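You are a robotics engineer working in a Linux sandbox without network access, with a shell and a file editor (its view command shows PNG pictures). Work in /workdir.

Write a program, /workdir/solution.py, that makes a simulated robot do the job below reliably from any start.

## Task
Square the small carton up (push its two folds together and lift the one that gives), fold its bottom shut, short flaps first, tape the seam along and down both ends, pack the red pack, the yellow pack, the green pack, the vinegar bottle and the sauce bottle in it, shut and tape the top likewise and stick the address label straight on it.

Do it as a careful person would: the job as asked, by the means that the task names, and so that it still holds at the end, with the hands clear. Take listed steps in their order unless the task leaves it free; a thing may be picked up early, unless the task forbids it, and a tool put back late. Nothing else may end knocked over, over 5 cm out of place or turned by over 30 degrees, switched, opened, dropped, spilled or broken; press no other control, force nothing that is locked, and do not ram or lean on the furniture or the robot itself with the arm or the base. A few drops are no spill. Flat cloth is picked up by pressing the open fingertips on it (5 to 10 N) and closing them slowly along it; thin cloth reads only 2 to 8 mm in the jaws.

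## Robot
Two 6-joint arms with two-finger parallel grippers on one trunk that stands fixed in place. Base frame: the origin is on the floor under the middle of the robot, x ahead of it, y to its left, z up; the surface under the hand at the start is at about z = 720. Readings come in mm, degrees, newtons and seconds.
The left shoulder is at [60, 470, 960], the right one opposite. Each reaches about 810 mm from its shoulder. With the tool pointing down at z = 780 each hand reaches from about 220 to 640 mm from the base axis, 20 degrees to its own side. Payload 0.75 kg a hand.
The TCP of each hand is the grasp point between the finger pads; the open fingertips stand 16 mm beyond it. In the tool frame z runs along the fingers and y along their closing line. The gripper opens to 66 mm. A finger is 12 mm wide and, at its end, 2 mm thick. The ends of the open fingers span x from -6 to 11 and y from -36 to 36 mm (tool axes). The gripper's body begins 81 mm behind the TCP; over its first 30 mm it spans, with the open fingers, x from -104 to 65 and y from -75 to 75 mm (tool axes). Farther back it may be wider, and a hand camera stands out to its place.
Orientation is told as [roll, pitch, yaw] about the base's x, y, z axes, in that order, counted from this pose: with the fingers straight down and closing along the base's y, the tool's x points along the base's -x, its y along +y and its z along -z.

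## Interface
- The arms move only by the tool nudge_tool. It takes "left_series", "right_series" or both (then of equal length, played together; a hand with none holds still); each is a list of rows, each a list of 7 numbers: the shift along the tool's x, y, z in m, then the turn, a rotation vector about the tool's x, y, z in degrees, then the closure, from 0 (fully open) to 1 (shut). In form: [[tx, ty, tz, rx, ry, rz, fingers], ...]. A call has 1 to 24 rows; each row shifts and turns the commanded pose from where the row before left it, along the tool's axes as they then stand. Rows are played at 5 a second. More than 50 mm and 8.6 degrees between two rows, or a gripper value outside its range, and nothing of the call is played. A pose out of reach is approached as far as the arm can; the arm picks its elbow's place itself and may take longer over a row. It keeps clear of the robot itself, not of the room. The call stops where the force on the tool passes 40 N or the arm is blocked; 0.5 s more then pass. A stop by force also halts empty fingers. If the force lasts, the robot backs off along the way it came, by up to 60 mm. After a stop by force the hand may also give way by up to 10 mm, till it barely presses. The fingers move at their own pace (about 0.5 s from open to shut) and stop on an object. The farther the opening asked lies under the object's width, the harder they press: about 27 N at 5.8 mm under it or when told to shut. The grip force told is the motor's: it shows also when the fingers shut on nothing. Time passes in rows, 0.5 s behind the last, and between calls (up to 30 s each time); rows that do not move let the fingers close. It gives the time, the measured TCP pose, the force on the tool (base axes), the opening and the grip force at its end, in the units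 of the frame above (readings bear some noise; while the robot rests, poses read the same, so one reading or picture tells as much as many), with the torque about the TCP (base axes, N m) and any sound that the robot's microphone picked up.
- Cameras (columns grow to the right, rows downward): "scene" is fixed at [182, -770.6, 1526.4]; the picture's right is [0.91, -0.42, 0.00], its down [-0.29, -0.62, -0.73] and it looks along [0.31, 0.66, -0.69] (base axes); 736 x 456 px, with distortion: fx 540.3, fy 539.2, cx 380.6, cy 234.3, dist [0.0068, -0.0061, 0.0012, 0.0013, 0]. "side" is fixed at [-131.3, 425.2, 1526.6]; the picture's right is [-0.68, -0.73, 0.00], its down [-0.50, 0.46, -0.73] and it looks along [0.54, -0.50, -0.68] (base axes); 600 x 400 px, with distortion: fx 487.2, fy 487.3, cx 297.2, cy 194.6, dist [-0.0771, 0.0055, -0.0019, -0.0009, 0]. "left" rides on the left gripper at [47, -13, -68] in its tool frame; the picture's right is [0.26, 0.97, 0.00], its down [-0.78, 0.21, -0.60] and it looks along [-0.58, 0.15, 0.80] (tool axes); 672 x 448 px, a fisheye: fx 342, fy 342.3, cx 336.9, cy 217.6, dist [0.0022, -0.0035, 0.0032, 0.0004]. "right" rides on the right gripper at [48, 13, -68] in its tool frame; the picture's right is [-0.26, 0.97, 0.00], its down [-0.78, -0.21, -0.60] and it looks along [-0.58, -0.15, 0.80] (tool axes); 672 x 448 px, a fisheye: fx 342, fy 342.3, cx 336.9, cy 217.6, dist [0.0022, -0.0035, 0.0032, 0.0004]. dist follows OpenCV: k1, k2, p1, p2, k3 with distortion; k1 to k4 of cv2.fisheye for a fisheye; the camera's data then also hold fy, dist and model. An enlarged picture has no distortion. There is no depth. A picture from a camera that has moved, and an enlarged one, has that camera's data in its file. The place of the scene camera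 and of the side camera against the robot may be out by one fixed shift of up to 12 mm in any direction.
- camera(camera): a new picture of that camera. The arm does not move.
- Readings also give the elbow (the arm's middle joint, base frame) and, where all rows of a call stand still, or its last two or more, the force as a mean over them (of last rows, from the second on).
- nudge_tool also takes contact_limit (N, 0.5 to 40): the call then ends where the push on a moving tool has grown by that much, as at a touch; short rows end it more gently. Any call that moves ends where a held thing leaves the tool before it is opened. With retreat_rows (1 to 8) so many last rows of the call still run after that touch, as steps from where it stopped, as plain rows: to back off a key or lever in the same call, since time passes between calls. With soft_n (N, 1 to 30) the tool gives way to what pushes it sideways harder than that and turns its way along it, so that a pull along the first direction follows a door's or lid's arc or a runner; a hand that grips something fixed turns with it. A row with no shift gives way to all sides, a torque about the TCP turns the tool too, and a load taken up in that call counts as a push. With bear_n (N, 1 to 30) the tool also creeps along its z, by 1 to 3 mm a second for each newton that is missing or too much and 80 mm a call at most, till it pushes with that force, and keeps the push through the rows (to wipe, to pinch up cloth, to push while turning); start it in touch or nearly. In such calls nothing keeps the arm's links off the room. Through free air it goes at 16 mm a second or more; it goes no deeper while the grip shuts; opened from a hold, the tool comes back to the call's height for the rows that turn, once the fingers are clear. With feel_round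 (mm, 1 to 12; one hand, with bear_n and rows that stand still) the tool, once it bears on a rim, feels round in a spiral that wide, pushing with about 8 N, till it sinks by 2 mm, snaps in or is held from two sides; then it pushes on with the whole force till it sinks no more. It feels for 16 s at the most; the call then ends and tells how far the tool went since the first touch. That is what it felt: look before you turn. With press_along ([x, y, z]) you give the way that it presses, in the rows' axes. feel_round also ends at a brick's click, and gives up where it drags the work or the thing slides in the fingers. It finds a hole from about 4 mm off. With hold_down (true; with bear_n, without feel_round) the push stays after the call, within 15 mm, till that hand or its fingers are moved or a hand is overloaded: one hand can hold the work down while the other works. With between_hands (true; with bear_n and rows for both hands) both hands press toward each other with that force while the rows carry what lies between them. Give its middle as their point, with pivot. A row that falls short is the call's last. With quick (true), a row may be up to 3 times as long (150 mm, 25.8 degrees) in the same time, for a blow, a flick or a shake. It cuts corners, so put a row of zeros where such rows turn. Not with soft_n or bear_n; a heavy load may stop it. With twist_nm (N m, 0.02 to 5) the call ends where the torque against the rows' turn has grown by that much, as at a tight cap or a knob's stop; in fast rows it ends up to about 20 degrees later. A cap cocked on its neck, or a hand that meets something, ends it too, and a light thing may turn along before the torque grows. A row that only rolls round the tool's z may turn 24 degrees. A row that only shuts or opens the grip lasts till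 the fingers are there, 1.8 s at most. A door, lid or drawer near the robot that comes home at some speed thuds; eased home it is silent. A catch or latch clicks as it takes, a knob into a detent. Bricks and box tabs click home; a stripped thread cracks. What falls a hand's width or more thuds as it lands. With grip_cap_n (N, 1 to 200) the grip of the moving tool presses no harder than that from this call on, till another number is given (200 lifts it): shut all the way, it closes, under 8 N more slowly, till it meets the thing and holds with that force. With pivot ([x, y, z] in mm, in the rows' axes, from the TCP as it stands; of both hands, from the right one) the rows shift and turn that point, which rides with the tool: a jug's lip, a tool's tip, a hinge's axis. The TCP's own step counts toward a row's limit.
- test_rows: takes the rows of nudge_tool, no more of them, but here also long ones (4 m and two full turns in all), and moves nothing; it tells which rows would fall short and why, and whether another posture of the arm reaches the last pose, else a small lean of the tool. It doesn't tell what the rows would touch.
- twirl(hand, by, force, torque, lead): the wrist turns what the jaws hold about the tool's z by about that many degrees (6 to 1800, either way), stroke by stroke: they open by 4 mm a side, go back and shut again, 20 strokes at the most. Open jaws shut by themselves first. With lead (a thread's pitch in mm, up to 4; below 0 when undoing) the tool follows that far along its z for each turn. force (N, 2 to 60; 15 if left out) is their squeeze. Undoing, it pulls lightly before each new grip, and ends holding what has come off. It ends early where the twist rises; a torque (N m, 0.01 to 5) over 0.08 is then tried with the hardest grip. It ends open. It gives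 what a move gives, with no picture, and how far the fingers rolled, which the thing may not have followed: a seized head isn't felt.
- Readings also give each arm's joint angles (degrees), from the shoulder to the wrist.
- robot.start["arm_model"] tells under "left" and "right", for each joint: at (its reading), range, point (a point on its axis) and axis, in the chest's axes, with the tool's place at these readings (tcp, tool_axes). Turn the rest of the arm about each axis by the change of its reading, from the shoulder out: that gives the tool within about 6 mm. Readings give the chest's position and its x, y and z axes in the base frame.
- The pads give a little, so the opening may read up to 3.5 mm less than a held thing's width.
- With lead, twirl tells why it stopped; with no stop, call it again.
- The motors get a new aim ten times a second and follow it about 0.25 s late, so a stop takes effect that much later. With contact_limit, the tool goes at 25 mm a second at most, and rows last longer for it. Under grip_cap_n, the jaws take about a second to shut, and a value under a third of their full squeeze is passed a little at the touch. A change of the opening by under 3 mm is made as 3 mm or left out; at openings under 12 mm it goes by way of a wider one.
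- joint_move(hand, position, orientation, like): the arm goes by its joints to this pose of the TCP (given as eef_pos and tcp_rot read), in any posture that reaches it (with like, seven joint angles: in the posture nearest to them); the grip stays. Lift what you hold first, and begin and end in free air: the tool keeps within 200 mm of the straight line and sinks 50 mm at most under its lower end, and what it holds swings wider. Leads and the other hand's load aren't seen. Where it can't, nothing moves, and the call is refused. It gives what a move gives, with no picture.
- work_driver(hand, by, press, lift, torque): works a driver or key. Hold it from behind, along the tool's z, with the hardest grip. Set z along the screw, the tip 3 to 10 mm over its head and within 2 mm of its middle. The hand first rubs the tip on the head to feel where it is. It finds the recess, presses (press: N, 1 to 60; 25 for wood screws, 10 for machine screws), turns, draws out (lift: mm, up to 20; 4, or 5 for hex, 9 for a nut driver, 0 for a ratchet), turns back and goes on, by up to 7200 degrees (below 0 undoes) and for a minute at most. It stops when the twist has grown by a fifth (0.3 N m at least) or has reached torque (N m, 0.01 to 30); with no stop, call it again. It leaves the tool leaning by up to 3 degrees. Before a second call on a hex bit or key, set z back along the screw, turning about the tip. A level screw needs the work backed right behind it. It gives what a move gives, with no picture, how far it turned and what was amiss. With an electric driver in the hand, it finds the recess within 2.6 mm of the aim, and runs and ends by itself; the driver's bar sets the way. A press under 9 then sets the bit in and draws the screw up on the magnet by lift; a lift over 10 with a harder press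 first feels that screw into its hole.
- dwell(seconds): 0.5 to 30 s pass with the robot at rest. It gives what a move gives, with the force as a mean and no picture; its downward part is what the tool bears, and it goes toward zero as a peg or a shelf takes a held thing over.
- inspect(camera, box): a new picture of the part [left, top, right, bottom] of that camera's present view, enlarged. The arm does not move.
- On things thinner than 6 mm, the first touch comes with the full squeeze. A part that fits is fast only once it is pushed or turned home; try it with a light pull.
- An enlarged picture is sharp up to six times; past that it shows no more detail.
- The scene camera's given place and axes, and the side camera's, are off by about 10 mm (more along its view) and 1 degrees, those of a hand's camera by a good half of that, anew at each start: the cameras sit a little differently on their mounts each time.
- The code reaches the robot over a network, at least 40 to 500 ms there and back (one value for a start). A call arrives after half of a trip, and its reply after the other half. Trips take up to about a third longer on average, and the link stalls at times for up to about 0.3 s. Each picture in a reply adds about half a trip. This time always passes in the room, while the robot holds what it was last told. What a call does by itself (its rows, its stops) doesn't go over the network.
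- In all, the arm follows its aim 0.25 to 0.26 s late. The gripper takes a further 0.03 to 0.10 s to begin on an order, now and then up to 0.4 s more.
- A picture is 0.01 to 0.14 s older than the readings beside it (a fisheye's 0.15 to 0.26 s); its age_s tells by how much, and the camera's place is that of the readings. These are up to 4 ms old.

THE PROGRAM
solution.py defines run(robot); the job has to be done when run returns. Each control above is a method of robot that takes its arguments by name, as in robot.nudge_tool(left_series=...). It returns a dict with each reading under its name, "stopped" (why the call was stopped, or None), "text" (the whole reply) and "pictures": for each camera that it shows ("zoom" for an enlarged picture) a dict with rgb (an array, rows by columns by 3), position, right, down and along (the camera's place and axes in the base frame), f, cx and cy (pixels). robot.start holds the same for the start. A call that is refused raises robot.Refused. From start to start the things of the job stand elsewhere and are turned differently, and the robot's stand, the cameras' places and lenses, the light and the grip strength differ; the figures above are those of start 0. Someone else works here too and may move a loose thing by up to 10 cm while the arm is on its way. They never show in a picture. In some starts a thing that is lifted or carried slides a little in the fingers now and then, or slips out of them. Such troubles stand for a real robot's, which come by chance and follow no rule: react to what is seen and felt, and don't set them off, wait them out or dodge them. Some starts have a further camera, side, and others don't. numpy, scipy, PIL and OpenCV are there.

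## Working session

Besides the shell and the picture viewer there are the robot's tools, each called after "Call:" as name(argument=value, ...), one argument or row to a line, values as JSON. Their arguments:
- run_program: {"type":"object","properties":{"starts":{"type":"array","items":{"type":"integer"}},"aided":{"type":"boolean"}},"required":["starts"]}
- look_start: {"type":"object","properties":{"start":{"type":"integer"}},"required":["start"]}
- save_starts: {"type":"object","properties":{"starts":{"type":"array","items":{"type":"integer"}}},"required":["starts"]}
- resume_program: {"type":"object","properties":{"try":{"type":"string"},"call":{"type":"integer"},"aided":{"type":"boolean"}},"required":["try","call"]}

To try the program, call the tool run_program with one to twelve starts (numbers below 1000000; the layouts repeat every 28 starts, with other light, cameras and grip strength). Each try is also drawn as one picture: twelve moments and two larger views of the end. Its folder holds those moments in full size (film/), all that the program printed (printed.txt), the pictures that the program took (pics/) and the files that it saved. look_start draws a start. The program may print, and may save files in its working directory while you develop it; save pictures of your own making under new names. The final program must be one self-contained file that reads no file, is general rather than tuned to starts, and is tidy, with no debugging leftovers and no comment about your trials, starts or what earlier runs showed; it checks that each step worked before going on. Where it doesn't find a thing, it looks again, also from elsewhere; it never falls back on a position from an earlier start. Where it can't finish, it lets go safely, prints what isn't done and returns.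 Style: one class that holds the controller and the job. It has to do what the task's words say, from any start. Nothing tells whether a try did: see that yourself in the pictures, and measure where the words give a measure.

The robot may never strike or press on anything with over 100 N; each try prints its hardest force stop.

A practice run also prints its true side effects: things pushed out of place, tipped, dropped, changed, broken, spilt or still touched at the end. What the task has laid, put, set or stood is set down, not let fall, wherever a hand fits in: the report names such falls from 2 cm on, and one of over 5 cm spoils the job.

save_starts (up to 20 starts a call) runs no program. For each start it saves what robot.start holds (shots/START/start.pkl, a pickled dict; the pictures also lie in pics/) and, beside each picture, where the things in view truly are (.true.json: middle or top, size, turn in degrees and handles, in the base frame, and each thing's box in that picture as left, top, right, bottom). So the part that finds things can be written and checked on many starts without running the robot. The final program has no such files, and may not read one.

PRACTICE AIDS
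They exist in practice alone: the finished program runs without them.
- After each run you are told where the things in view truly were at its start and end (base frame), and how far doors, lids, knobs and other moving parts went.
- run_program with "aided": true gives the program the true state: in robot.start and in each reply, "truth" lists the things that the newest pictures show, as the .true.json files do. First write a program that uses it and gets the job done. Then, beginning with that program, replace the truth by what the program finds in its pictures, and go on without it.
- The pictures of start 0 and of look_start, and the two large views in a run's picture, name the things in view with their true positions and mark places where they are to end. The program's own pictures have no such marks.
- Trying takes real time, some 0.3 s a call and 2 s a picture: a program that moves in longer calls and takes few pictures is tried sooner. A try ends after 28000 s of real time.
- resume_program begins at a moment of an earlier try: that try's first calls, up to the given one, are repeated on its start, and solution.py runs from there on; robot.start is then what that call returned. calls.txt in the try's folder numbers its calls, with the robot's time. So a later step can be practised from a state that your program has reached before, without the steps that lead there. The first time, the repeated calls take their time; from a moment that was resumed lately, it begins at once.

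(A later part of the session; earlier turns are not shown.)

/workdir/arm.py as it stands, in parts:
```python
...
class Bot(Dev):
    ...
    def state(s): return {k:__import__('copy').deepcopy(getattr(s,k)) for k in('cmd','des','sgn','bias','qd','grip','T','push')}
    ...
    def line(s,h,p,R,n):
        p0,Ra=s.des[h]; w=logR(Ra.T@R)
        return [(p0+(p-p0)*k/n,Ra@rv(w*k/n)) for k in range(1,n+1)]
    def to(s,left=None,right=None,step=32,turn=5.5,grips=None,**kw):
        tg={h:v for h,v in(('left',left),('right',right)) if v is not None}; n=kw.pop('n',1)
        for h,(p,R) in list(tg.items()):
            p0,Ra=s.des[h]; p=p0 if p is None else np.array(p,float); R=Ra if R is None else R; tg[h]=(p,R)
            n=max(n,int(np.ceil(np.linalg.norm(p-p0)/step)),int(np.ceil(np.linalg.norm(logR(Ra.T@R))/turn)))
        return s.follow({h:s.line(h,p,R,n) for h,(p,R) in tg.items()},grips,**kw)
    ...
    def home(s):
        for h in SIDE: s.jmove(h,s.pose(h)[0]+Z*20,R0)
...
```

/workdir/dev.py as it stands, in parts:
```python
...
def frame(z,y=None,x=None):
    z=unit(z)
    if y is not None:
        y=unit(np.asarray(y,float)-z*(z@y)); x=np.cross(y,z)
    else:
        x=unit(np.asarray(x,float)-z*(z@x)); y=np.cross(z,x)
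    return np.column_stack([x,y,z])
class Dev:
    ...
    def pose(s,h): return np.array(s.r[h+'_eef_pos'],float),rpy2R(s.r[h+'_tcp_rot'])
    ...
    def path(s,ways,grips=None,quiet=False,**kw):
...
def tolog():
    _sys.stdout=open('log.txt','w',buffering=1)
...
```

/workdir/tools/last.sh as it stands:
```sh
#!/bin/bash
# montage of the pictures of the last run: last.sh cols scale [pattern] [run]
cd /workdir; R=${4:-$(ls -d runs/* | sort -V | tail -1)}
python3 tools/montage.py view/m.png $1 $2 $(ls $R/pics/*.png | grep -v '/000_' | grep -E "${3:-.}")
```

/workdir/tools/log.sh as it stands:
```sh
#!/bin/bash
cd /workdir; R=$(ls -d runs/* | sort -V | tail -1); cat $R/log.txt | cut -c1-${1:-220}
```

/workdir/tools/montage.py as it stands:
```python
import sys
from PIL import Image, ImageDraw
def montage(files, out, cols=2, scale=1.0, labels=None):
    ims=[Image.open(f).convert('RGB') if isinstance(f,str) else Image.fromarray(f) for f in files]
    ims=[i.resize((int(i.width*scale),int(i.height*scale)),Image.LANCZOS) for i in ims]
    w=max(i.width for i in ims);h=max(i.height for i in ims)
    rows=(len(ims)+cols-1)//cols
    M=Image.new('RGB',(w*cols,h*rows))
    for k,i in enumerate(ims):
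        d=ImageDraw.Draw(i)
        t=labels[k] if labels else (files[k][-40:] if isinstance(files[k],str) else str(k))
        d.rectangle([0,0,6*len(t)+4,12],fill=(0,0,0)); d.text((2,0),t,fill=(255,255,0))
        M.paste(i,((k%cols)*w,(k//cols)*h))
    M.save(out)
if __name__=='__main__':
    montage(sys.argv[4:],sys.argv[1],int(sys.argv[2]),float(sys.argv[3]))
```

```bash
cd /workdir; tools/log.sh | sed -E 's/(bbf|btf|fbf|ftf|lbf|ltf|rbf|rtf|bw|rw):-?[0-9.]+ //g; s/array//g'
```

```text
6 (([400.2, 172.4, 727.2]), ([ 392.1, -222.8,  726.7])) [-0.4, 0.4, 1.9] [-2.7, -1.4, 1.1]
4 (([399.3, 173.2, 724.1]), ([ 392.1, -222.9,  724.2])) [-1.5, 1.7, 2.3] [-2.2, -1.2, 2.2]
2 (([398.9, 173.4, 722.5]), ([ 392.4, -222.7,  722.8])) [-3.0, 1.8, 2.4] [-2.7, -1.6, 1.7]
0 (([398.9, 173.3, 721. ]), ([ 392.5, -222.6,  722.2])) [-5.5, 4.6, 5.0] [-4.0, -3.0, 7.1]
-2 (([399. , 173.3, 720.8]), ([ 392.6, -222.7,  722.2])) [-6.7, 5.0, 9.6] [-5.2, -5.1, 14.2]
-4 (([399.5, 173.3, 720.7]), ([ 392.7, -222.7,  722.1])) [-7.7, 7.7, 14.5] [-8.3, -7.3, 20.4]
table 0.6535472110900855 2.0835216873107356
== trial 1 5.5 true h 1.8 5.5 1.5 5.7 gap 367.0 10 [2.0] 2; 15 [2.0] 2; 20 [2.0] 2; 25 [2.0] 2; after 2.0 [397.0, 50.0, 722.0]
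== trial 1 7 true h 1.2 6.8 1.3 7.0 gap 367.2 10 [2.0] 2; 15 [2.0] 2; 20 [2.0] 2; 25 [2.0] 2; after 2.0 [398.0, 49.0, 722.0]
== trial 1 8.5 true h 1.3 9.4 1.2 9.5 gap 367.2 10 [2.0] 2; 15 [2.0] 2; 20 [7.5] 0; after 2.0 [398.0, 49.0, 722.0]
== trial 1 10 true h 2.2 10.2 2.6 9.8 gap 367.2 10 [2.0] 2; 15 [2.0] 2; 20 [6.9] 0; after 2.0 [398.0, 50.0, 722.0]
== trial 2.5 5.5 true h 3.5 6.7 3.6 6.7 gap 366.9 10 [2.0] 2; 15 [2.0] 2; 20 [2.0] 2; 25 [2.0] 2; after 2.0 [398.0, 50.0, 722.0]
== trial 2.5 7 true h 3.7 6.4 3.9 6.5 gap 366.7 10 [2.0] 2; 15 [2.0] 2; 20 [2.0] 2; 25 [2.0] 2; after 2.0 [400.0, 50.0, 722.0]
== trial 2.5 8.5 true h 3.8 8.7 3.9 8.9 gap 366.7 10 [2.0] 2; 15 [2.0] 2; 20 [7.4] 0; after 2.0 [401.0, 49.0, 722.0]
== trial 2.5 10 true h 3.7 10.3 3.8 10.8 gap 366.8 10 [2.0] 2; 15 [2.0] 2; 20 [2.0] 2; 25 [2.0] 2; after 2.0 [402.0, 51.0, 722.0]
== trial 4 5.5 true h 4.9 6.3 6.2 5.0 gap 367.1 10 [2.0] 2; 15 [2.0] 2; 20 [2.0] 2; 25 [2.0] 2; after 2.0 [402.0, 48.0, 722.0]
== trial 4 7 true h 4.8 7.1 4.3 7.1 gap 367.0 10 [2.0] 2; 15 [2.0] 2; 20 [2.0] 2; 25 [2.0] 2; after 2.0 [399.0, 51.0, 722.0]
== trial 4 8.5 true h 4.3 7.6 5.1 7.7 gap 367.3 10 [2.0] 2; 15 [2.0] 2; 20 [2.0] 2; 25 [6.9] 0; after 2.0 [399.0, 47.0, 722.0]
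== trial 4 10 true h 5.3 8.9 3.9 9.9 gap 367.2 10 [2.0] 2; 15 [2.0] 2; 20 [2.0] 2; 25 [7.5] 0; after 2.0 [399.0, 50.0, 722.0]
```

```bash
cd /workdir
cat > solution.py <<'EOF'
import sys,os; sys.path.insert(0,'/workdir')
from arm import *
def run(robot):
    tolog(); d=Bot(robot); d.home(); hl=2; hr=9
    c=d.T['small carton']; C=np.array(c['centre'],float); a=np.radians(c['yaw']); u=np.array([np.cos(a),np.sin(a),0]); w=np.cross(Z,u)
    L=C-110*u; Rr=C+260*u; L[2]=Rr[2]=720
    def P(l,r,ll=14,lr=12,g=0):
        RL=frame(rv(w*-ll)@-Z,y=-u); RR=frame(rv(w*lr)@-Z,y=-u)
        tl=np.array([2,33*(1-g),16.]); tr=np.array([2,-33,16.])
        return dict(left=(l-RL@tl,RL),right=(r-RR@tr,RR))
    def tips(g=0):
        a,A=d.pose('left'); b,B=d.pose('right'); return a+A@[2,33*(1-g),16.],b+B@[2,-33,16.]
    d.to(**P(L-u*14+Z*70,Rr+u*14+Z*70),n=4); d.to(**P(L-u*14+Z*25,Rr+u*14+Z*25));d.to(**P(L-u*14+Z*15,Rr+u*14+Z*15));d.to(**P(L-u*14+Z*10,Rr+u*14+Z*10))
    d.to(**P(L-u*14+Z*-3,Rr+u*14+Z*-3),free=False,step=4)
    zl,zr=[t[2]-720 for t in tips()]; print('table',zl,zr)
    L=L+Z*(zl+hl); Rr=Rr+Z*(zr+hr)
    d.to(**P(L-u*14+Z*8,Rr+u*14+Z*8))
    d.to(**P(L-u*10,Rr+u*10),step=5)
    d.to(**P(L,Rr),n=4,free=False,push={'left':u*2,'right':-u*2}); t=tips(); print(t)
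    d.to(**P(L,Rr),n=3,free=False,push={'left':u*10,'right':-u*10})
    d.to(**P(L,Rr+Z*14),n=4,free=False)
    d.to(**P(L,Rr+Z*14),n=4,free=False,push={'left':u*23,'right':-u*23}); ang(d)
    def at(th):
        t=np.radians(th); return L+u*(150*(1-np.cos(t))),Rr+Z*(150*np.sin(t)-5.2)
    for th,F,g,ll in ((10,16,.4,14),(15,12,1,14),(25,8,1,14),(40,6,1,14),(55,5,1,18),(70,4,1,30),(80,4,1,40),(88,4,1,47)):
        d.to(**P(*at(th),ll=ll,g=g),n=5,free=False,push={'left':u*F,'right':-u*F},grips={'left':list(np.linspace(d.grip['left'],g,6)[1:])},say=1); print(th,tips(g)); ang(d)
        if th in(25,55,88): d.cam('scene')
    pickle.dump(d.state(),open('/workdir/st.pkl','wb'))
    for k in(5,10,20,30,50,70):
        l,r=at(88); d.to(right=P(l,r+u*k)['right'],free=False,push={'right':u*0},n=3); print(k,d.r['right_force']); ang(d)
    d.cam('scene'); d.r=robot.dwell(seconds=10); ang(d)
EOF
```

```text
(no output)
```

Call:
run_program(
  starts=[13],
  aided=true,
)

```text
start 13: the program ran to its end; ended at 47 s after 32 calls; force stops 0; side effects: sampler left is still touched; picture: runs/019_start13/film.png
truly, at the start (base frame, mm): small carton middle [396.0, 50.0, 722.0], turned -91.0 degrees; red pack middle [400.0, 326.0, 782.0], turned 91.0 degrees; small carton inside top [334.0, 52.0, 798.0], turned -91.0 degrees; yellow pack middle [325.0, 320.0, 782.0], turned 94.0 degrees; green pack middle [250.0, 314.0, 782.0], turned 97.0 degrees; vinegar bottle middle [363.0, 418.0, 772.0], turned 94.0 degrees; sauce bottle middle [273.0, 411.0, 772.0], turned 94.0 degrees; address label middle [442.0, -327.0, 795.0], turned -86.0 degrees; small carton front bottom flap middle [289.0, 53.0, 722.0], turned to 0.0 degrees (shut 90.0, open 0.0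); small carton left bottom flap middle [294.0, 88.0, 728.0], turned to 0.0 degrees (shut 90.0, open 0.0); small carton back bottom flap middle [286.0, -97.0, 731.0], turned to 0.0 degrees (shut 90.0, open 0.0); small carton left wall middle [396.0, 85.0, 728.0], turned to 2.0 degrees (shut 90.0, open 0.0); small carton back wall middle [392.0, -100.0, 731.0], turned to 178.0 degrees (shut 90.0, open 0.0); small carton right bottom flap middle [289.0, -132.0, 724.0], turned to -0.0 degrees (shut 90.0, open 0.0); sampler tray middle [322.0, 360.0, 727.0], turned 94.0 degrees; small carton right wall middle [391.0, -135.0, 724.0], turned to 2.0 degrees (shut 90.0, open 0.0)
truly, at the end (base frame, mm): small carton middle [397.0, -3.0, 722.0], turned -91.0 degrees; red pack middle [400.0, 326.0, 782.0], turned 91.0 degrees; small carton inside top [335.0, -2.0, 798.0], turned -91.0 degrees; yellow pack middle [325.0, 320.0, 782.0], turned 94.0 degrees; green pack middle [250.0, 314.0, 782.0], turned 97.0 degrees; vinegar bottle middle [363.0, 418.0, 772.0], turned 94.0 degrees; sauce bottle middle [273.0, 411.0, 772.0], turned 94.0 degrees; address label middle [442.0, -327.0, 795.0], turned -86.0 degrees; small carton left wall middle [397.0, 32.0, 728.0], turned to 2.0 degrees (shut 90.0, open 0.0); small carton left bottom flap middle [295.0, 34.0, 728.0], turned to 0.1 degrees (shut 90.0, open 0.0); small carton front bottom flap middle [290.0, -1.0, 722.0], turned to 0.2 degrees (shut 90.0, open 0.0); small carton left top flap middle [500.0, 31.0, 728.0], turned to 0.0 degrees (shut 90.0, open 0.0); small carton front top flap middle [503.0, -4.0, 722.0], turned to 0.0 degrees (shut 90.0, open 0.0); small carton back wall middle [394.0, -153.0, 731.0], turned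 to 178.0 degrees (shut 90.0, open 0.0); label feeder middle [468.0, -325.0, 757.0], turned -86.0 degrees; small carton right wall middle [394.0, -188.0, 724.0], turned to 2.0 degrees (shut 90.0, open 0.0)
truly, parts that move: small carton front bottom flap turns from 90 (shut) to 0 (open) degrees: 0 at the start, 0 to 0.2 on the way, 0.2 at the end; small carton left bottom flap turns from 90 (shut) to 0 (open) degrees: 0 at the start, 0 to 0.1 on the way, 0.1 at the end; small carton back bottom flap turns from 90 (shut) to 0 (open) degrees: 0 at the start, 0 to 0.2 on the way, 0.2 at the end; small carton left wall turns from 90 (shut) to 0 (open) degrees: 2 at the start, 2 to 8.2 on the way, 2 at the end; small carton back wall turns from 90 (shut) to 0 (open) degrees: 178 at the start, 171.8 to 178 on the way, 178 at the end; small carton right bottom flap turns from 90 (shut) to 0 (open) degrees: -0 at the start, -0 to 0.2 on the way, 0.2 at the end; small carton right wall turns from 90 (shut) to 0 (open) degrees: 2 at the start, 2 to 8.2 on the way, 2 at the end; small carton left top flap turns from 90 (shut) to 0 (open) degrees: 0 at the start, 0 to 0 on the way, 0 at the end
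```

```bash
cd /workdir; tools/log.sh | sed -E 's/(bw|rw):-?[0-9.]+ //g; s/array//g'; tools/last.sh 2 1
```

```text
table 0.8085918639961847 2.2947464735370886
(([397. , 158.3, 724.2]), ([ 390.4, -209.5,  730.4]))
     btf:0.0 ftf:0.0 lbf:0.0 ltf:0.0 lw:6.9 rbf:-0.0 [([397.0, 49.0, 722.0], -92.0, 0)]
t17 l p[402.  139.2 745.5] e[ 2.4 -3.1  2.4] er[-0.9 -0.4  0.6] F[ 4.8  9.2 -1.1] w41.9 g7 q[39 39 98 20 35 23]
t17 r p[ 394.9 -180.9  772.9] e[ 0.9  0.1 -1.8] er[ 0.   0.2 -1. ] F[  0.8 -13.3  -3.4] w66.0 g0 q[ 37  32 105  16  38  27]
10 (([400.2, 154.2, 724.9]), ([ 391.8, -209.8,  750.4]))
     bbf:0.0 btf:0.0 lbf:0.0 ltf:0.0 lw:8.2 rbf:-0.0 [([398.0, 47.0, 723.0], -91.0, 0)]
t19 l p[398.1 143.7 747.4] e[ -1.8 -15.    9.1] er[-1.6 -0.7 -0.1] F[5.4 0.3 0.9] w0.0 g25 q[ 39  38 100  21  34  21]
t19 r p[ 388.6 -171.3  787.4] e[-5.4  9.7 -0. ] er[ 0.4 -0.   0.7] F[ 0.  -4.3 -4.3] w66.0 g0 q[ 38  30 104  15  39  27]
15 (([396.2, 139.4, 732. ]), ([ 386.4, -200.1,  764.7]))
     bbf:0.0 btf:0.0 lbf:-0.0 ltf:-0.0 lw:2.0 rbf:-0.0 [([394.0, 57.0, 732.0], -92.0, 5)]
t21 l p[389.8 130.9 745.3] e[ -9.9 -18.9   7. ] er[-1.1 -0.6 -1.4] F[-6.   5.8  8.1] w0.0 g24 q[41 38 99 20 35 23]
t21 r p[ 384.7 -165.8  814.7] e[-9.3 15.2  2.7] er[ 1.1 -0.3  1.6] F[ 1.4  0.6 -3.3] w66.0 g0 q[ 39  26 104  15  42  27]
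25 (([387.8, 126.8, 729.8]), ([ 383.1, -194.3,  791.6]))
     fbf:0.2 ftf:0.0 lbf:0.1 ltf:0.0 lw:2.0 rbf:0.2 [([393.0, 61.0, 722.0], -92.0, 0)]
t22 l p[396.7 119.4 745.4] e[-2.7 -9.3  7.1] er[-1.  -0.5 -0.6] F[-4.7  6.5  7.4] w0.0 g24 q[42 40 95 19 36 25]
t22 r p[ 386.7 -171.1  846.7] e[-7.3  9.9  1.7] er[ 1.  -0.   1.3] F[-0.4  0.5 -3.4] w66.0 g0 q[ 38  22 103  14  48  29]
40 (([394.7, 115.3, 729.9]), ([ 384.8, -199.7,  823.7]))
     fbf:0.2 ftf:0.0 lbf:0.1 ltf:0.0 lw:2.0 rbf:0.2 [([399.0, 50.0, 722.0], -92.0, 0)]
t24 l p[399.9  92.6 745.3] e[ 1.  -8.3  7.3] er[-0.8 -0.8 -0. ] F[-3.3  5.9  7.9] w0.0 g24 q[43 42 92 24 35 23]
t24 r p[ 388.4 -171.7  871.6] e[-5.6  9.3  0.1] er[ 0.5 -0.   0.7] F[ 0.8 -0.2 -3.1] w66.0 g0 q[ 38  20 101  13  52  31]
55 (([398. ,  87.5, 730.1]), ([ 386.2, -200.4,  848.8]))
     fbf:0.2 ftf:0.0 lbf:0.1 ltf:0.0 lw:2.0 rbf:0.2 [([402.0, 23.0, 722.0], -92.0, 0)]
t26 l p[402.3  68.5 743.8] e[ 4.  -0.8  7.1] er[-0.5 -0.3  0.4] F[-1.7  8.3 12.2] w0.0 g24 q[41 44 93 48 31  1]
t26 r p[ 387.4 -173.1  890.4] e[-6.6  7.9  0.8] er[0.5 0.1 1. ] F[ 0.2  0.3 -1.9] w66.0 g0 q[ 38  18 100  12  55  31]
70 (([400.3,  60.4, 730. ]), ([ 385.4, -201.9,  867.6]))
     bbf:0.2 fbf:0.2 ftf:0.0 lbf:0.1 ltf:0.0 lw:2.0 [([400.0, 0.0, 722.0], -92.0, 0)]
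t27 l p[405.   48.3 741.4] e[7.1 2.  6.3] er[-0.6  0.1  1.2] F[-0.2  7.3  9. ] w0.0 g24 q[ 40  47  93  72  32 -20]
t27 r p[ 388.9 -173.   897.3] e[-5.1  8.   1. ] er[ 0.5 -0.   0.9] F[-0.4  0.7 -2.4] w66.0 g0 q[38 18 99 12 56 32]
80 (([403. ,  37.9, 729.3]), ([ 386.8, -201.8,  874.5]))
     bbf:0.2 fbf:0.2 ftf:0.0 lbf:0.1 ltf:0.0 lw:2.0 [([400.0, -1.0, 722.0], -92.0, 0)]
t29 l p[391.4  16.7 740.2] e[ -6.2 -10.2   6.5] er[-0.6  0.  -0.7] F[-2.1  3.   4.5] w0.0 g24 q[ 42  50  92  85  34 -33]
t29 r p[ 389.1 -173.   899.1] e[-4.9  8.   0.6] er[0.4 0.1 0.9] F[ 0.7  1.2 -2.3] w66.0 g0 q[38 18 99 12 56 32]
88 (([389.1,   4.9, 729.4]), ([ 387. , -201.8,  876.4]))
     bbf:0.2 fbf:0.2 ftf:0.0 lbf:0.1 ltf:0.0 lw:2.0 [([397.0, -3.0, 722.0], -91.0, 0)]
5 [3.4, 2.8, -1.4]
     bbf:0.2 fbf:0.2 ftf:0.0 lbf:0.1 ltf:0.0 lw:2.0 [([397.0, -3.0, 722.0], -91.0, 0)]
10 [4.8, 2.4, -1.3]
     bbf:0.2 fbf:0.2 ftf:0.0 lbf:0.1 ltf:0.0 lw:2.0 [([397.0, -3.0, 722.0], -91.0, 0)]
20 [4.0, 2.8, -1.2]
     bbf:0.2 fbf:0.2 ftf:0.0 lbf:0.1 ltf:0.0 lw:2.0 [([397.0, -3.0, 722.0], -91.0, 0)]
30 [4.2, 2.6, -0.5]
     bbf:0.2 fbf:0.2 ftf:0.0 lbf:0.1 ltf:0.0 lw:2.0 [([397.0, -3.0, 722.0], -91.0, 0)]
50 [4.3, 1.7, -0.6]
     fbf:0.2 ftf:0.0 lbf:0.1 ltf:0.0 lw:2.0 [([397.0, -3.0, 722.0], -91.0, 0)]
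70 [3.6, 2.8, -1.3]
     fbf:0.2 ftf:0.0 lbf:0.1 ltf:0.0 lw:2.0 [([397.0, -3.0, 722.0], -91.0, 0)]
     fbf:0.2 ftf:0.0 lbf:0.1 ltf:0.0 lw:2.0 [([397.0, -3.0, 722.0], -91.0, 0)]
```

View /workdir/view/m.png

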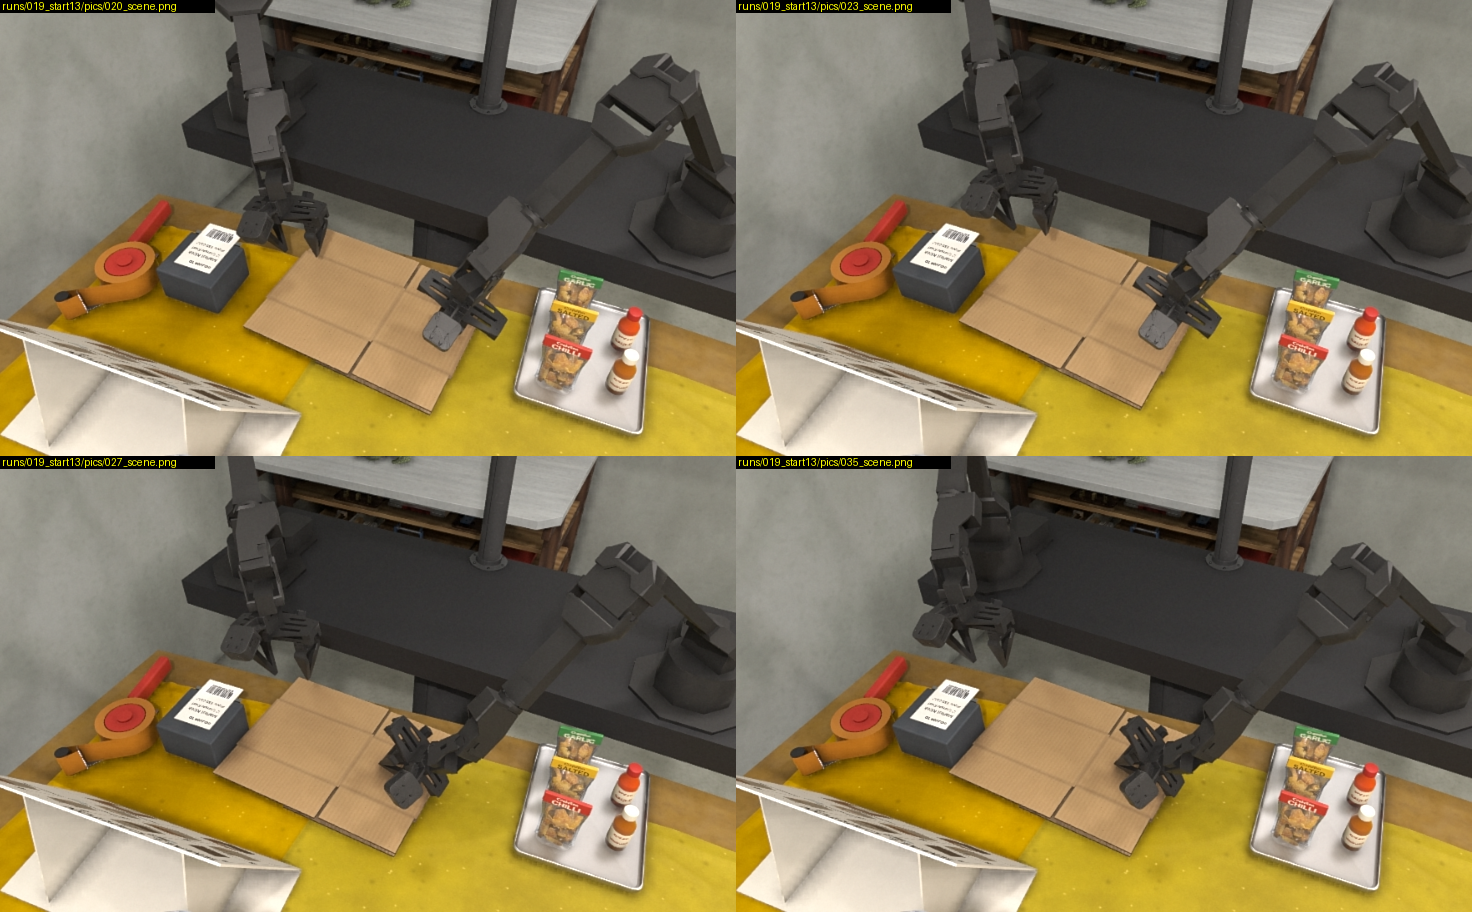

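```bash
cd /workdir; cat > tools/layout.py <<'EOF'
import json,glob,numpy as np
def truth(s):
    T={}
    for f in sorted(glob.glob(f'/workdir/shots/{s}/pics/*.true.json')):
        for k,v in json.load(open(f)).items():
            if isinstance(v,list):
                for t in v: T[t['name']]=t
    return T
def corners(t):
    a=np.radians(t['yaw']); u=np.array([np.cos(a),np.sin(a)]); w=np.array([-u[1],u[0]]); c=np.array(t['centre'][:2]); s=t['size']
    return np.array([c+u*s[0]/2*i+w*s[1]/2*j for i,j in((1,1),(1,-1),(-1,-1),(-1,1))])
EOF
python3 - <<'EOF'
import sys; sys.path.insert(0,'/workdir/tools')
from layout import *
import cv2
names=set()
ims=[]
for s in range(28):
    T=truth(s); names|=set(T)
    c=T['small carton']; a=np.radians(c['yaw']); u=np.array([np.cos(a),np.sin(a)]); w=np.array([-u[1],u[0]]); C=np.array(c['centre'][:2])
    im=np.full((330,620,3),255,np.uint8)
    px=lambda P:np.round(np.column_stack([(500-P[:,1])/2+0,(820-P[:,0])/2])).astype(np.int32)
    for x in range(200,800,100): cv2.line(im,(0,(820-x)//2),(620,(820-x)//2),(225,225,225),1)
    for y in range(-700,501,100): cv2.line(im,((500-y)//2,0),((500-y)//2,330),(225,225,225) if y else (150,150,150),1)
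    cv2.polylines(im,[px(np.array([C+u*i+w*j for i,j in((-110,-143),(260,-143),(260,143),(-110,143))]))],True,(0,100,200),1)
    cv2.polylines(im,[px(corners(c))],True,(0,100,200),1)
    out=f"{s:2d} C{C} yaw{c['yaw']:.0f} "
    for n,t in T.items():
        if 'size' in t and 'centre' in t and not n.startswith('small'):
            col=(0,0,255) if 'red p' in n else (0,200,0) if 'green' in n else (0,200,220) if 'yellow' in n else (0,0,0)
            cv2.polylines(im,[px(corners(t))],True,col,1)
            if 'handles' in t:
                for h in t['handles']: cv2.circle(im,tuple(px(np.array([h]))[0].tolist()),3,(0,0,255),-1)
    g=[corners(T[n]) for n in T if n.endswith(('pack','bottle'))]; g=np.vstack(g)-C
    out+=' packgap %.0f'%(-110-(g@u).max())+' w %.0f..%.0f'%((g@w).min(),(g@w).max())
    if 'label feeder' in T:
        f=corners(T['label feeder'])-C; out+=' feedergap %.0f w %.0f..%.0f'%((f@u).min()-260,(f@w).min(),(f@w).max())
    print(out,[n for n in T if 'gun' in n and 0])
    cv2.putText(im,str(s),(5,20),0,.6,(0,0,0),1); ims.append(im)
print(names)
for k in range(2):
    a=ims[k*14:k*14+14]+[ims[0]*0+255]
    cv2.imwrite(f'/workdir/view/lay{k}.png',np.vstack([np.hstack(a[i*3:i*3+3]) for i in range(5)]))
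EOF
```

```text
 0 C[460. -76.] yaw-87  packgap 118 w -131..51 []
 1 C[424.  18.] yaw-83  packgap 114 w 4..200 []
 2 C[447. -24.] yaw-80  packgap 43 w 61..273 []
 3 C[424. -32.] yaw-83  packgap 139 w -150..39 []
 4 C[386. -14.] yaw-86  packgap 61 w 51..249 []
 5 C[375. -38.] yaw-95  packgap 96 w -126..67 []
 6 C[433. -18.] yaw-73  packgap 109 w -13..186 []
 7 C[363. -38.] yaw-64  packgap 69 w 126..328 []
 8 C[ 384. -130.] yaw-91  packgap 65 w -150..62 []
 9 C[423.  68.] yaw-89  packgap 67 w -118..77 []
10 C[411. -46.] yaw-72  packgap 95 w 24..189 []
11 C[480. -29.] yaw-87  packgap 73 w -2..185 []
12 C[ 363. -131.] yaw-68  packgap 130 w 35..229 []
13 C[396.  50.] yaw-91  packgap 113 w -173..18 []
14 C[420.  53.] yaw-109  packgap 65 w -234..-30 []
15 C[426. -46.] yaw-78  packgap 126 w -105..92 []
16 C[473.   4.] yaw-83  packgap 153 w -30..184 []
17 C[420.  18.] yaw-77  packgap 102 w 31..237 []
18 C[450. -36.] yaw-85  packgap 69 w 7..217 []
19 C[372. -12.] yaw-89  packgap 49 w -86..113 []
20 C[446. -42.] yaw-101  packgap 137 w -93..78 []
21 C[ 442. -118.] yaw-99  packgap 66 w -185..28 []
22 C[ 410. -148.] yaw-77  packgap 109 w -30..180 []
23 C[ 455. -133.] yaw-79  packgap 61 w -18..180 []
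24 C[424.  18.] yaw-83  packgap 98 w -64..104 []
25 C[360.  95.] yaw-90  packgap 84 w 28..233 []
26 C[ 362. -123.] yaw-81  packgap 114 w -53..161 []
27 C[478. -26.] yaw-84  packgap 97 w 21..231 []
{'small carton back wall', 'small carton', 'red pack', 'small carton left wall', 'vinegar bottle', 'yellow pack', 'address label', 'small carton back top flap', 'small carton inside', 'small carton front bottom flap', 'small carton left bottom flap', 'green pack', 'sauce bottle', 'small carton left top flap', 'stiff open pouch', 'small carton right bottom flap', 'small carton front top flap', 'sampler tray', 'small carton back bottom flap', 'small carton right wall', 'bench scale tare button', 'small carton right top flap'}
```

View /workdir/view/lay0.png

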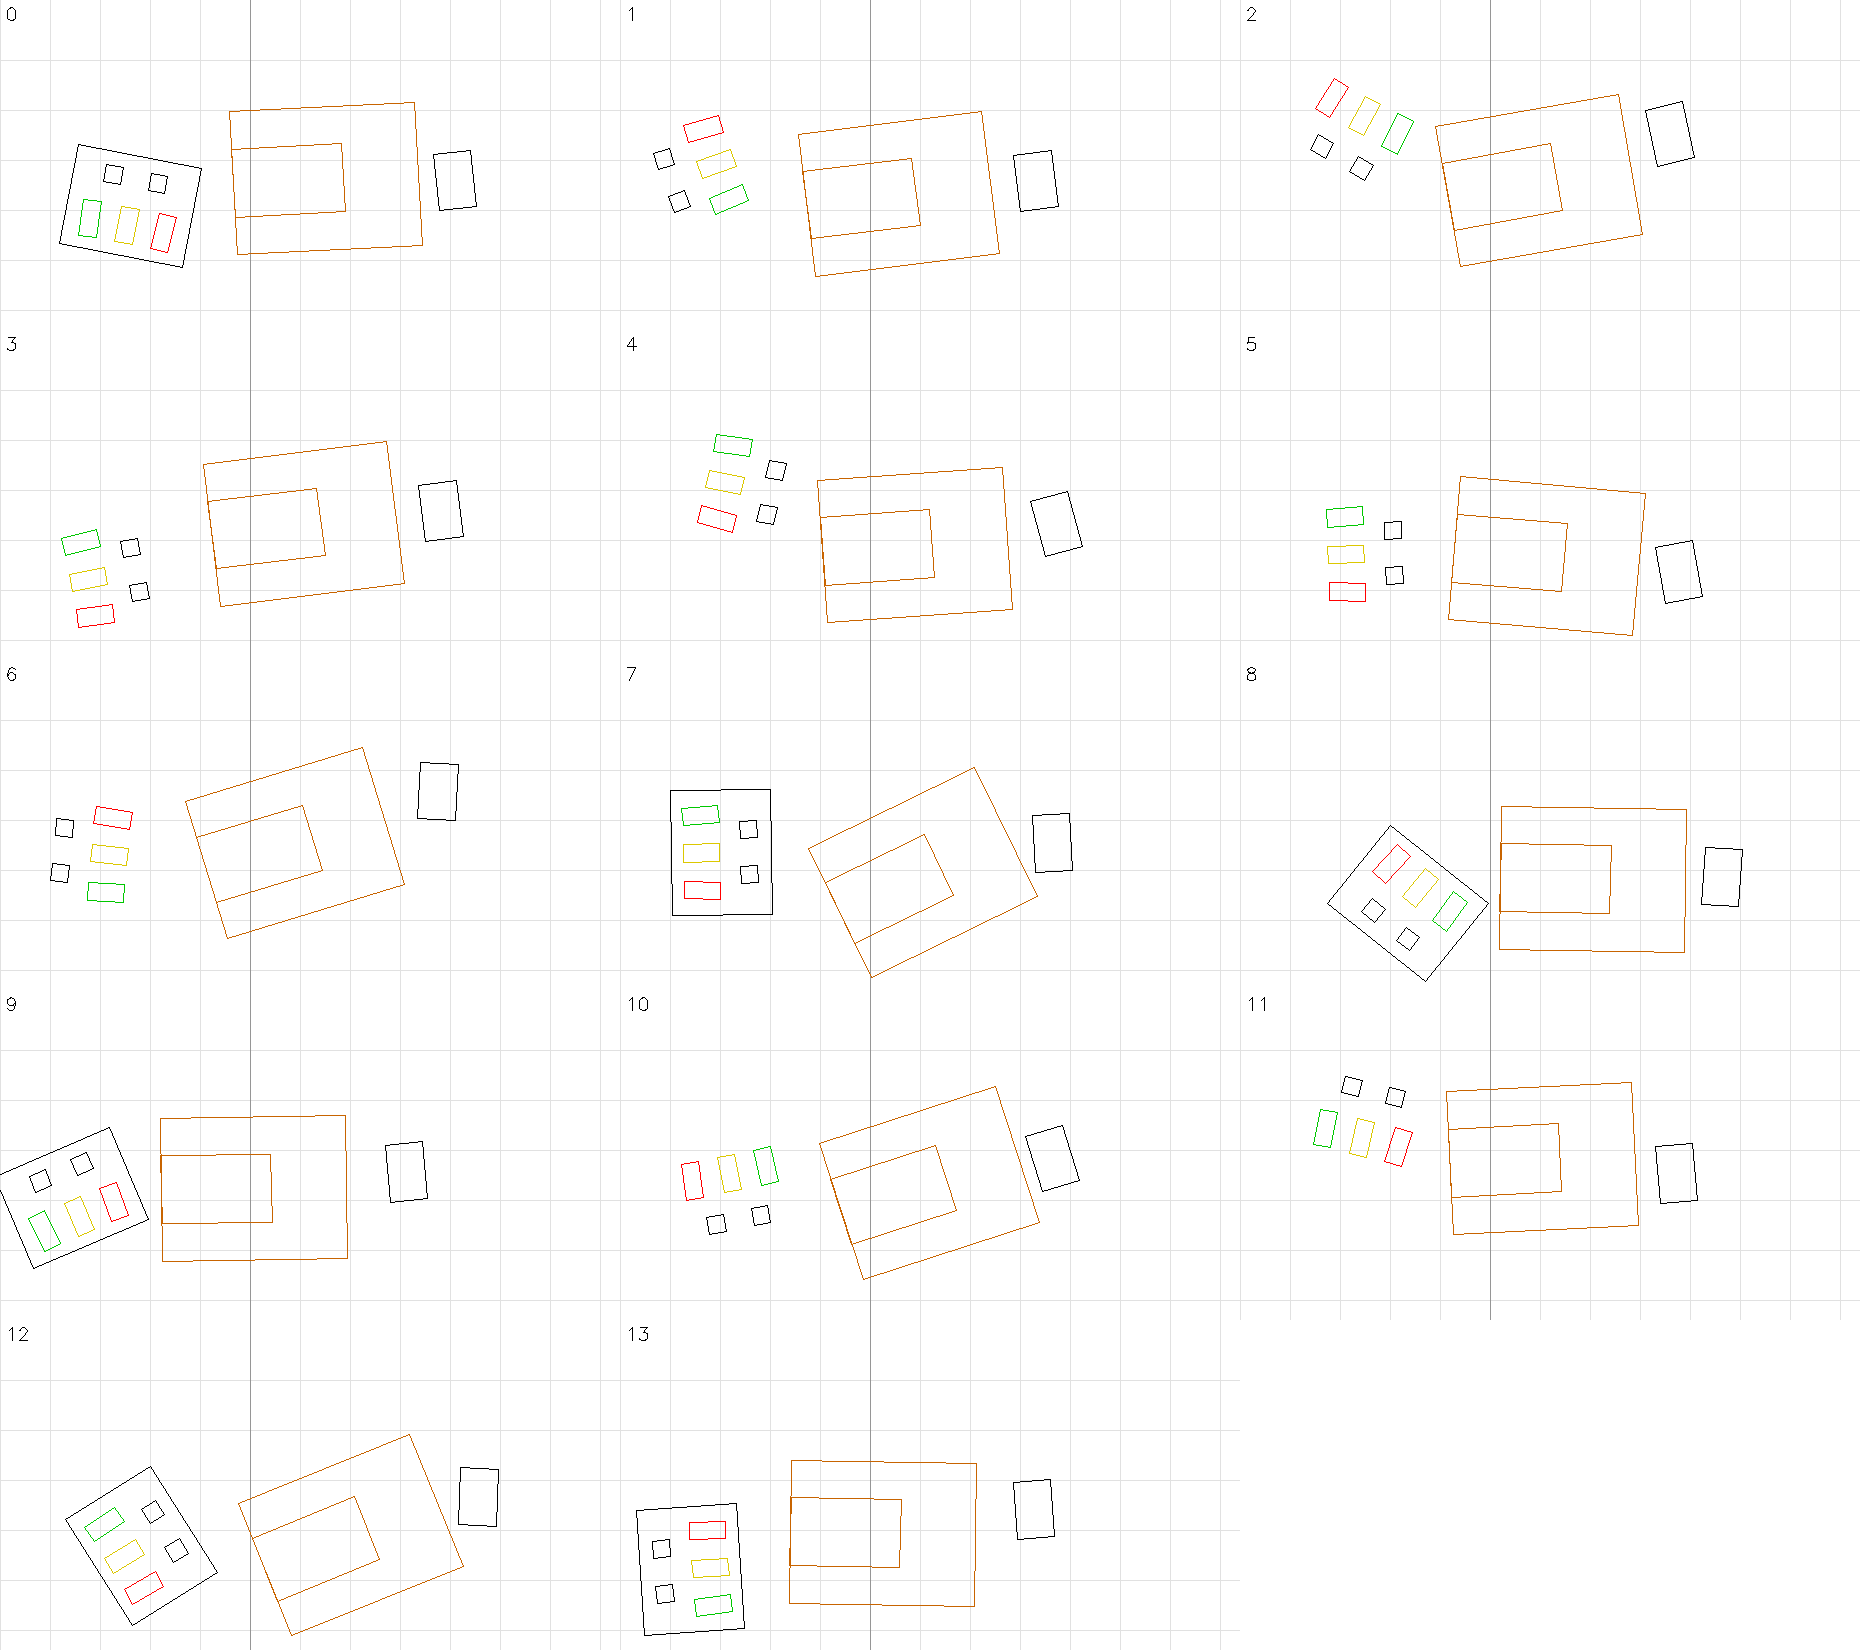

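```bash
cd /workdir; cat > solution.py <<'EOF'
import sys,os; sys.path.insert(0,'/workdir')
from arm import *
def run(robot):
    tolog(); d=Bot(robot); d.home(); hl=1.5; hr=9
    c=d.T['small carton']; C=np.array(c['centre'],float); a=np.radians(c['yaw']); u=np.array([np.cos(a),np.sin(a),0]); w=np.cross(Z,u)
    L=C-110*u+w*45; Rr=C+260*u; L[2]=Rr[2]=720
    tl=np.array([2,-2,16.]); tr=np.array([2,-33,16.])
    def P(l,r,ll=30,lr=10):
        RL=frame(rv(w*-ll)@-Z,y=-u); RR=frame(rv(w*lr)@-Z,y=-u)
        return dict(left=(l-RL@tl,RL),right=(r-RR@tr,RR))
    def tips():
        a,A=d.pose('left'); b,B=d.pose('right'); return a+A@tl,b+B@tr
    d.to(**P(L-u*14+Z*70,Rr+u*14+Z*70),n=4,grips={'left':1}); d.to(**P(L-u*14+Z*25,Rr+u*14+Z*25));d.to(**P(L-u*14+Z*15,Rr+u*14+Z*15));d.to(**P(L-u*14+Z*10,Rr+u*14+Z*10))
    d.to(**P(L-u*14+Z*-3,Rr+u*14+Z*-3),free=False,step=4)
    zl,zr=[t[2]-720 for t in tips()]; print('table',zl,zr)
    L=L+Z*(zl+hl); Rr=Rr+Z*(zr+hr)
    d.to(**P(L-u*14+Z*8,Rr+u*14+Z*8))
    d.to(**P(L-u*10,Rr+u*10),step=5)
    d.to(**P(L,Rr),n=4,free=False,push={'left':u*2,'right':-u*2}); t=tips(); print(t)
    d.to(**P(L,Rr),n=3,free=False,push={'left':u*10,'right':-u*10})
    d.to(**P(L,Rr+Z*18),n=4,free=False)
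    d.to(**P(L,Rr+Z*18),n=4,free=False,push={'left':u*25,'right':-u*25}); ang(d)
    def at(th):
        t=np.radians(th); return L+u*(150*(1-np.cos(t))),Rr+Z*(150*np.sin(t)-5.2)
    for th,F,ll in ((11,16,30),(16,10,30),(25,6,30),(40,4,30),(55,3,30),(70,2,35),(80,2,42),(88,2,47)):
        d.to(**P(*at(th),ll=ll),n=5,free=False,push={'left':u*F,'right':-u*F},say=1); print(th,tips()); ang(d)
        if th in(25,55,88): d.cam('scene')
    pickle.dump(d.state(),open('/workdir/st.pkl','wb'))
    for k in(5,10,20,30,50,70):
        l,r=at(88); d.to(right=P(l,r+u*k)['right'],free=False,push={'right':u*0},n=3); print(k,d.r['right_force']); ang(d)
    d.cam('scene'); d.r=robot.dwell(seconds=10); ang(d)
EOF
```

```text
(no output)
```

Call:
run_program(
  starts=[13],
  aided=true,
)

```text
start 13: the program ran to its end; ended at 47 s after 32 calls; force stops 0; side effects: sampler back is still touched; sampler left is still touched; picture: runs/020_start13/film.png
truly, at the start (base frame, mm): small carton middle [396.0, 50.0, 722.0], turned -91.0 degrees; red pack middle [400.0, 326.0, 782.0], turned 91.0 degrees; small carton inside top [334.0, 52.0, 798.0], turned -91.0 degrees; yellow pack middle [325.0, 320.0, 782.0], turned 94.0 degrees; green pack middle [250.0, 314.0, 782.0], turned 97.0 degrees; vinegar bottle middle [363.0, 418.0, 772.0], turned 94.0 degrees; sauce bottle middle [273.0, 411.0, 772.0], turned 94.0 degrees; address label middle [442.0, -327.0, 795.0], turned -86.0 degrees; small carton front bottom flap middle [289.0, 53.0, 722.0], turned to 0.0 degrees (shut 90.0, open 0.0); small carton left bottom flap middle [294.0, 88.0, 728.0], turned to 0.0 degrees (shut 90.0, open 0.0); small carton back bottom flap middle [286.0, -97.0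, 731.0], turned to 0.0 degrees (shut 90.0, open 0.0); small carton left wall middle [396.0, 85.0, 728.0], turned to 2.0 degrees (shut 90.0, open 0.0); small carton back wall middle [392.0, -100.0, 731.0], turned to 178.0 degrees (shut 90.0, open 0.0); small carton right bottom flap middle [289.0, -132.0, 724.0], turned to -0.0 degrees (shut 90.0, open 0.0); sampler tray middle [322.0, 360.0, 727.0], turned 94.0 degrees; small carton right wall middle [391.0, -135.0, 724.0], turned to 2.0 degrees (shut 90.0, open 0.0)
truly, at the end (base frame, mm): small carton middle [391.0, -105.0, 731.0], turned -90.0 degrees; red pack middle [400.0, 326.0, 782.0], turned 91.0 degrees; small carton inside top [327.0, -100.0, 806.0], turned -90.0 degrees; yellow pack middle [325.0, 320.0, 782.0], turned 94.0 degrees; green pack middle [250.0, 314.0, 782.0], turned 97.0 degrees; vinegar bottle middle [363.0, 418.0, 772.0], turned 94.0 degrees; sauce bottle middle [273.0, 411.0, 772.0], turned 94.0 degrees; address label middle [442.0, -327.0, 795.0], turned -86.0 degrees; small carton back wall middle [388.0, -174.0, 867.0], turned to 121.2 degrees (shut 90.0, open 0.0); small carton left wall middle [389.0, -28.0, 793.0], turned to 58.8 degrees (shut 90.0, open 0.0); small carton right wall middle [390.0, -251.0, 805.0], turned to 58.8 degrees (shut 90.0, open 0.0); small carton left top flap middle [492.0, -28.0, 795.0], turned to 0.0 degrees (shut 90.0, open 0.0); small carton back top flap middle [494.0, -174.0, 870.0], turned to 0.0 degrees (shut 90.0, open 0.0); small carton right top flap middle [492.0, -250.0, 807.0], turned to -0.0 degrees (shut 90.0, open 0.0); small carton front top flap middle [497.0, -104.0, 733.0], turned to 0.0 degrees (shut 90.0, open 0.0); small carton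 right bottom flap middle [287.0, -251.0, 803.0], turned to -0.0 degrees (shut 90.0, open 0.0)
truly, parts that move: small carton front bottom flap turns from 90 (shut) to 0 (open) degrees: 0 at the start, 0 to 0 on the way, 0 at the end; small carton left bottom flap turns from 90 (shut) to 0 (open) degrees: 0 at the start, 0 to 0 on the way, 0 at the end; small carton back bottom flap turns from 90 (shut) to 0 (open) degrees: 0 at the start, 0 to 0 on the way, 0 at the end; small carton left wall turns from 90 (shut) to 0 (open) degrees: 2 at the start, 2 to 88.9 on the way, 58.8 at the end; small carton back wall turns from 90 (shut) to 0 (open) degrees: 178 at the start, 91.1 to 178 on the way, 121.2 at the end; small carton right bottom flap turns from 90 (shut) to 0 (open) degrees: -0 at the start, -0 to -0 on the way, -0 at the end; small carton right wall turns from 90 (shut) to 0 (open) degrees: 2 at the start, 2 to 88.9 on the way, 58.8 at the end; small carton left top flap turns from 90 (shut) to 0 (open) degrees: 0 at the start, 0 to 0 on the way, 0 at the end
```

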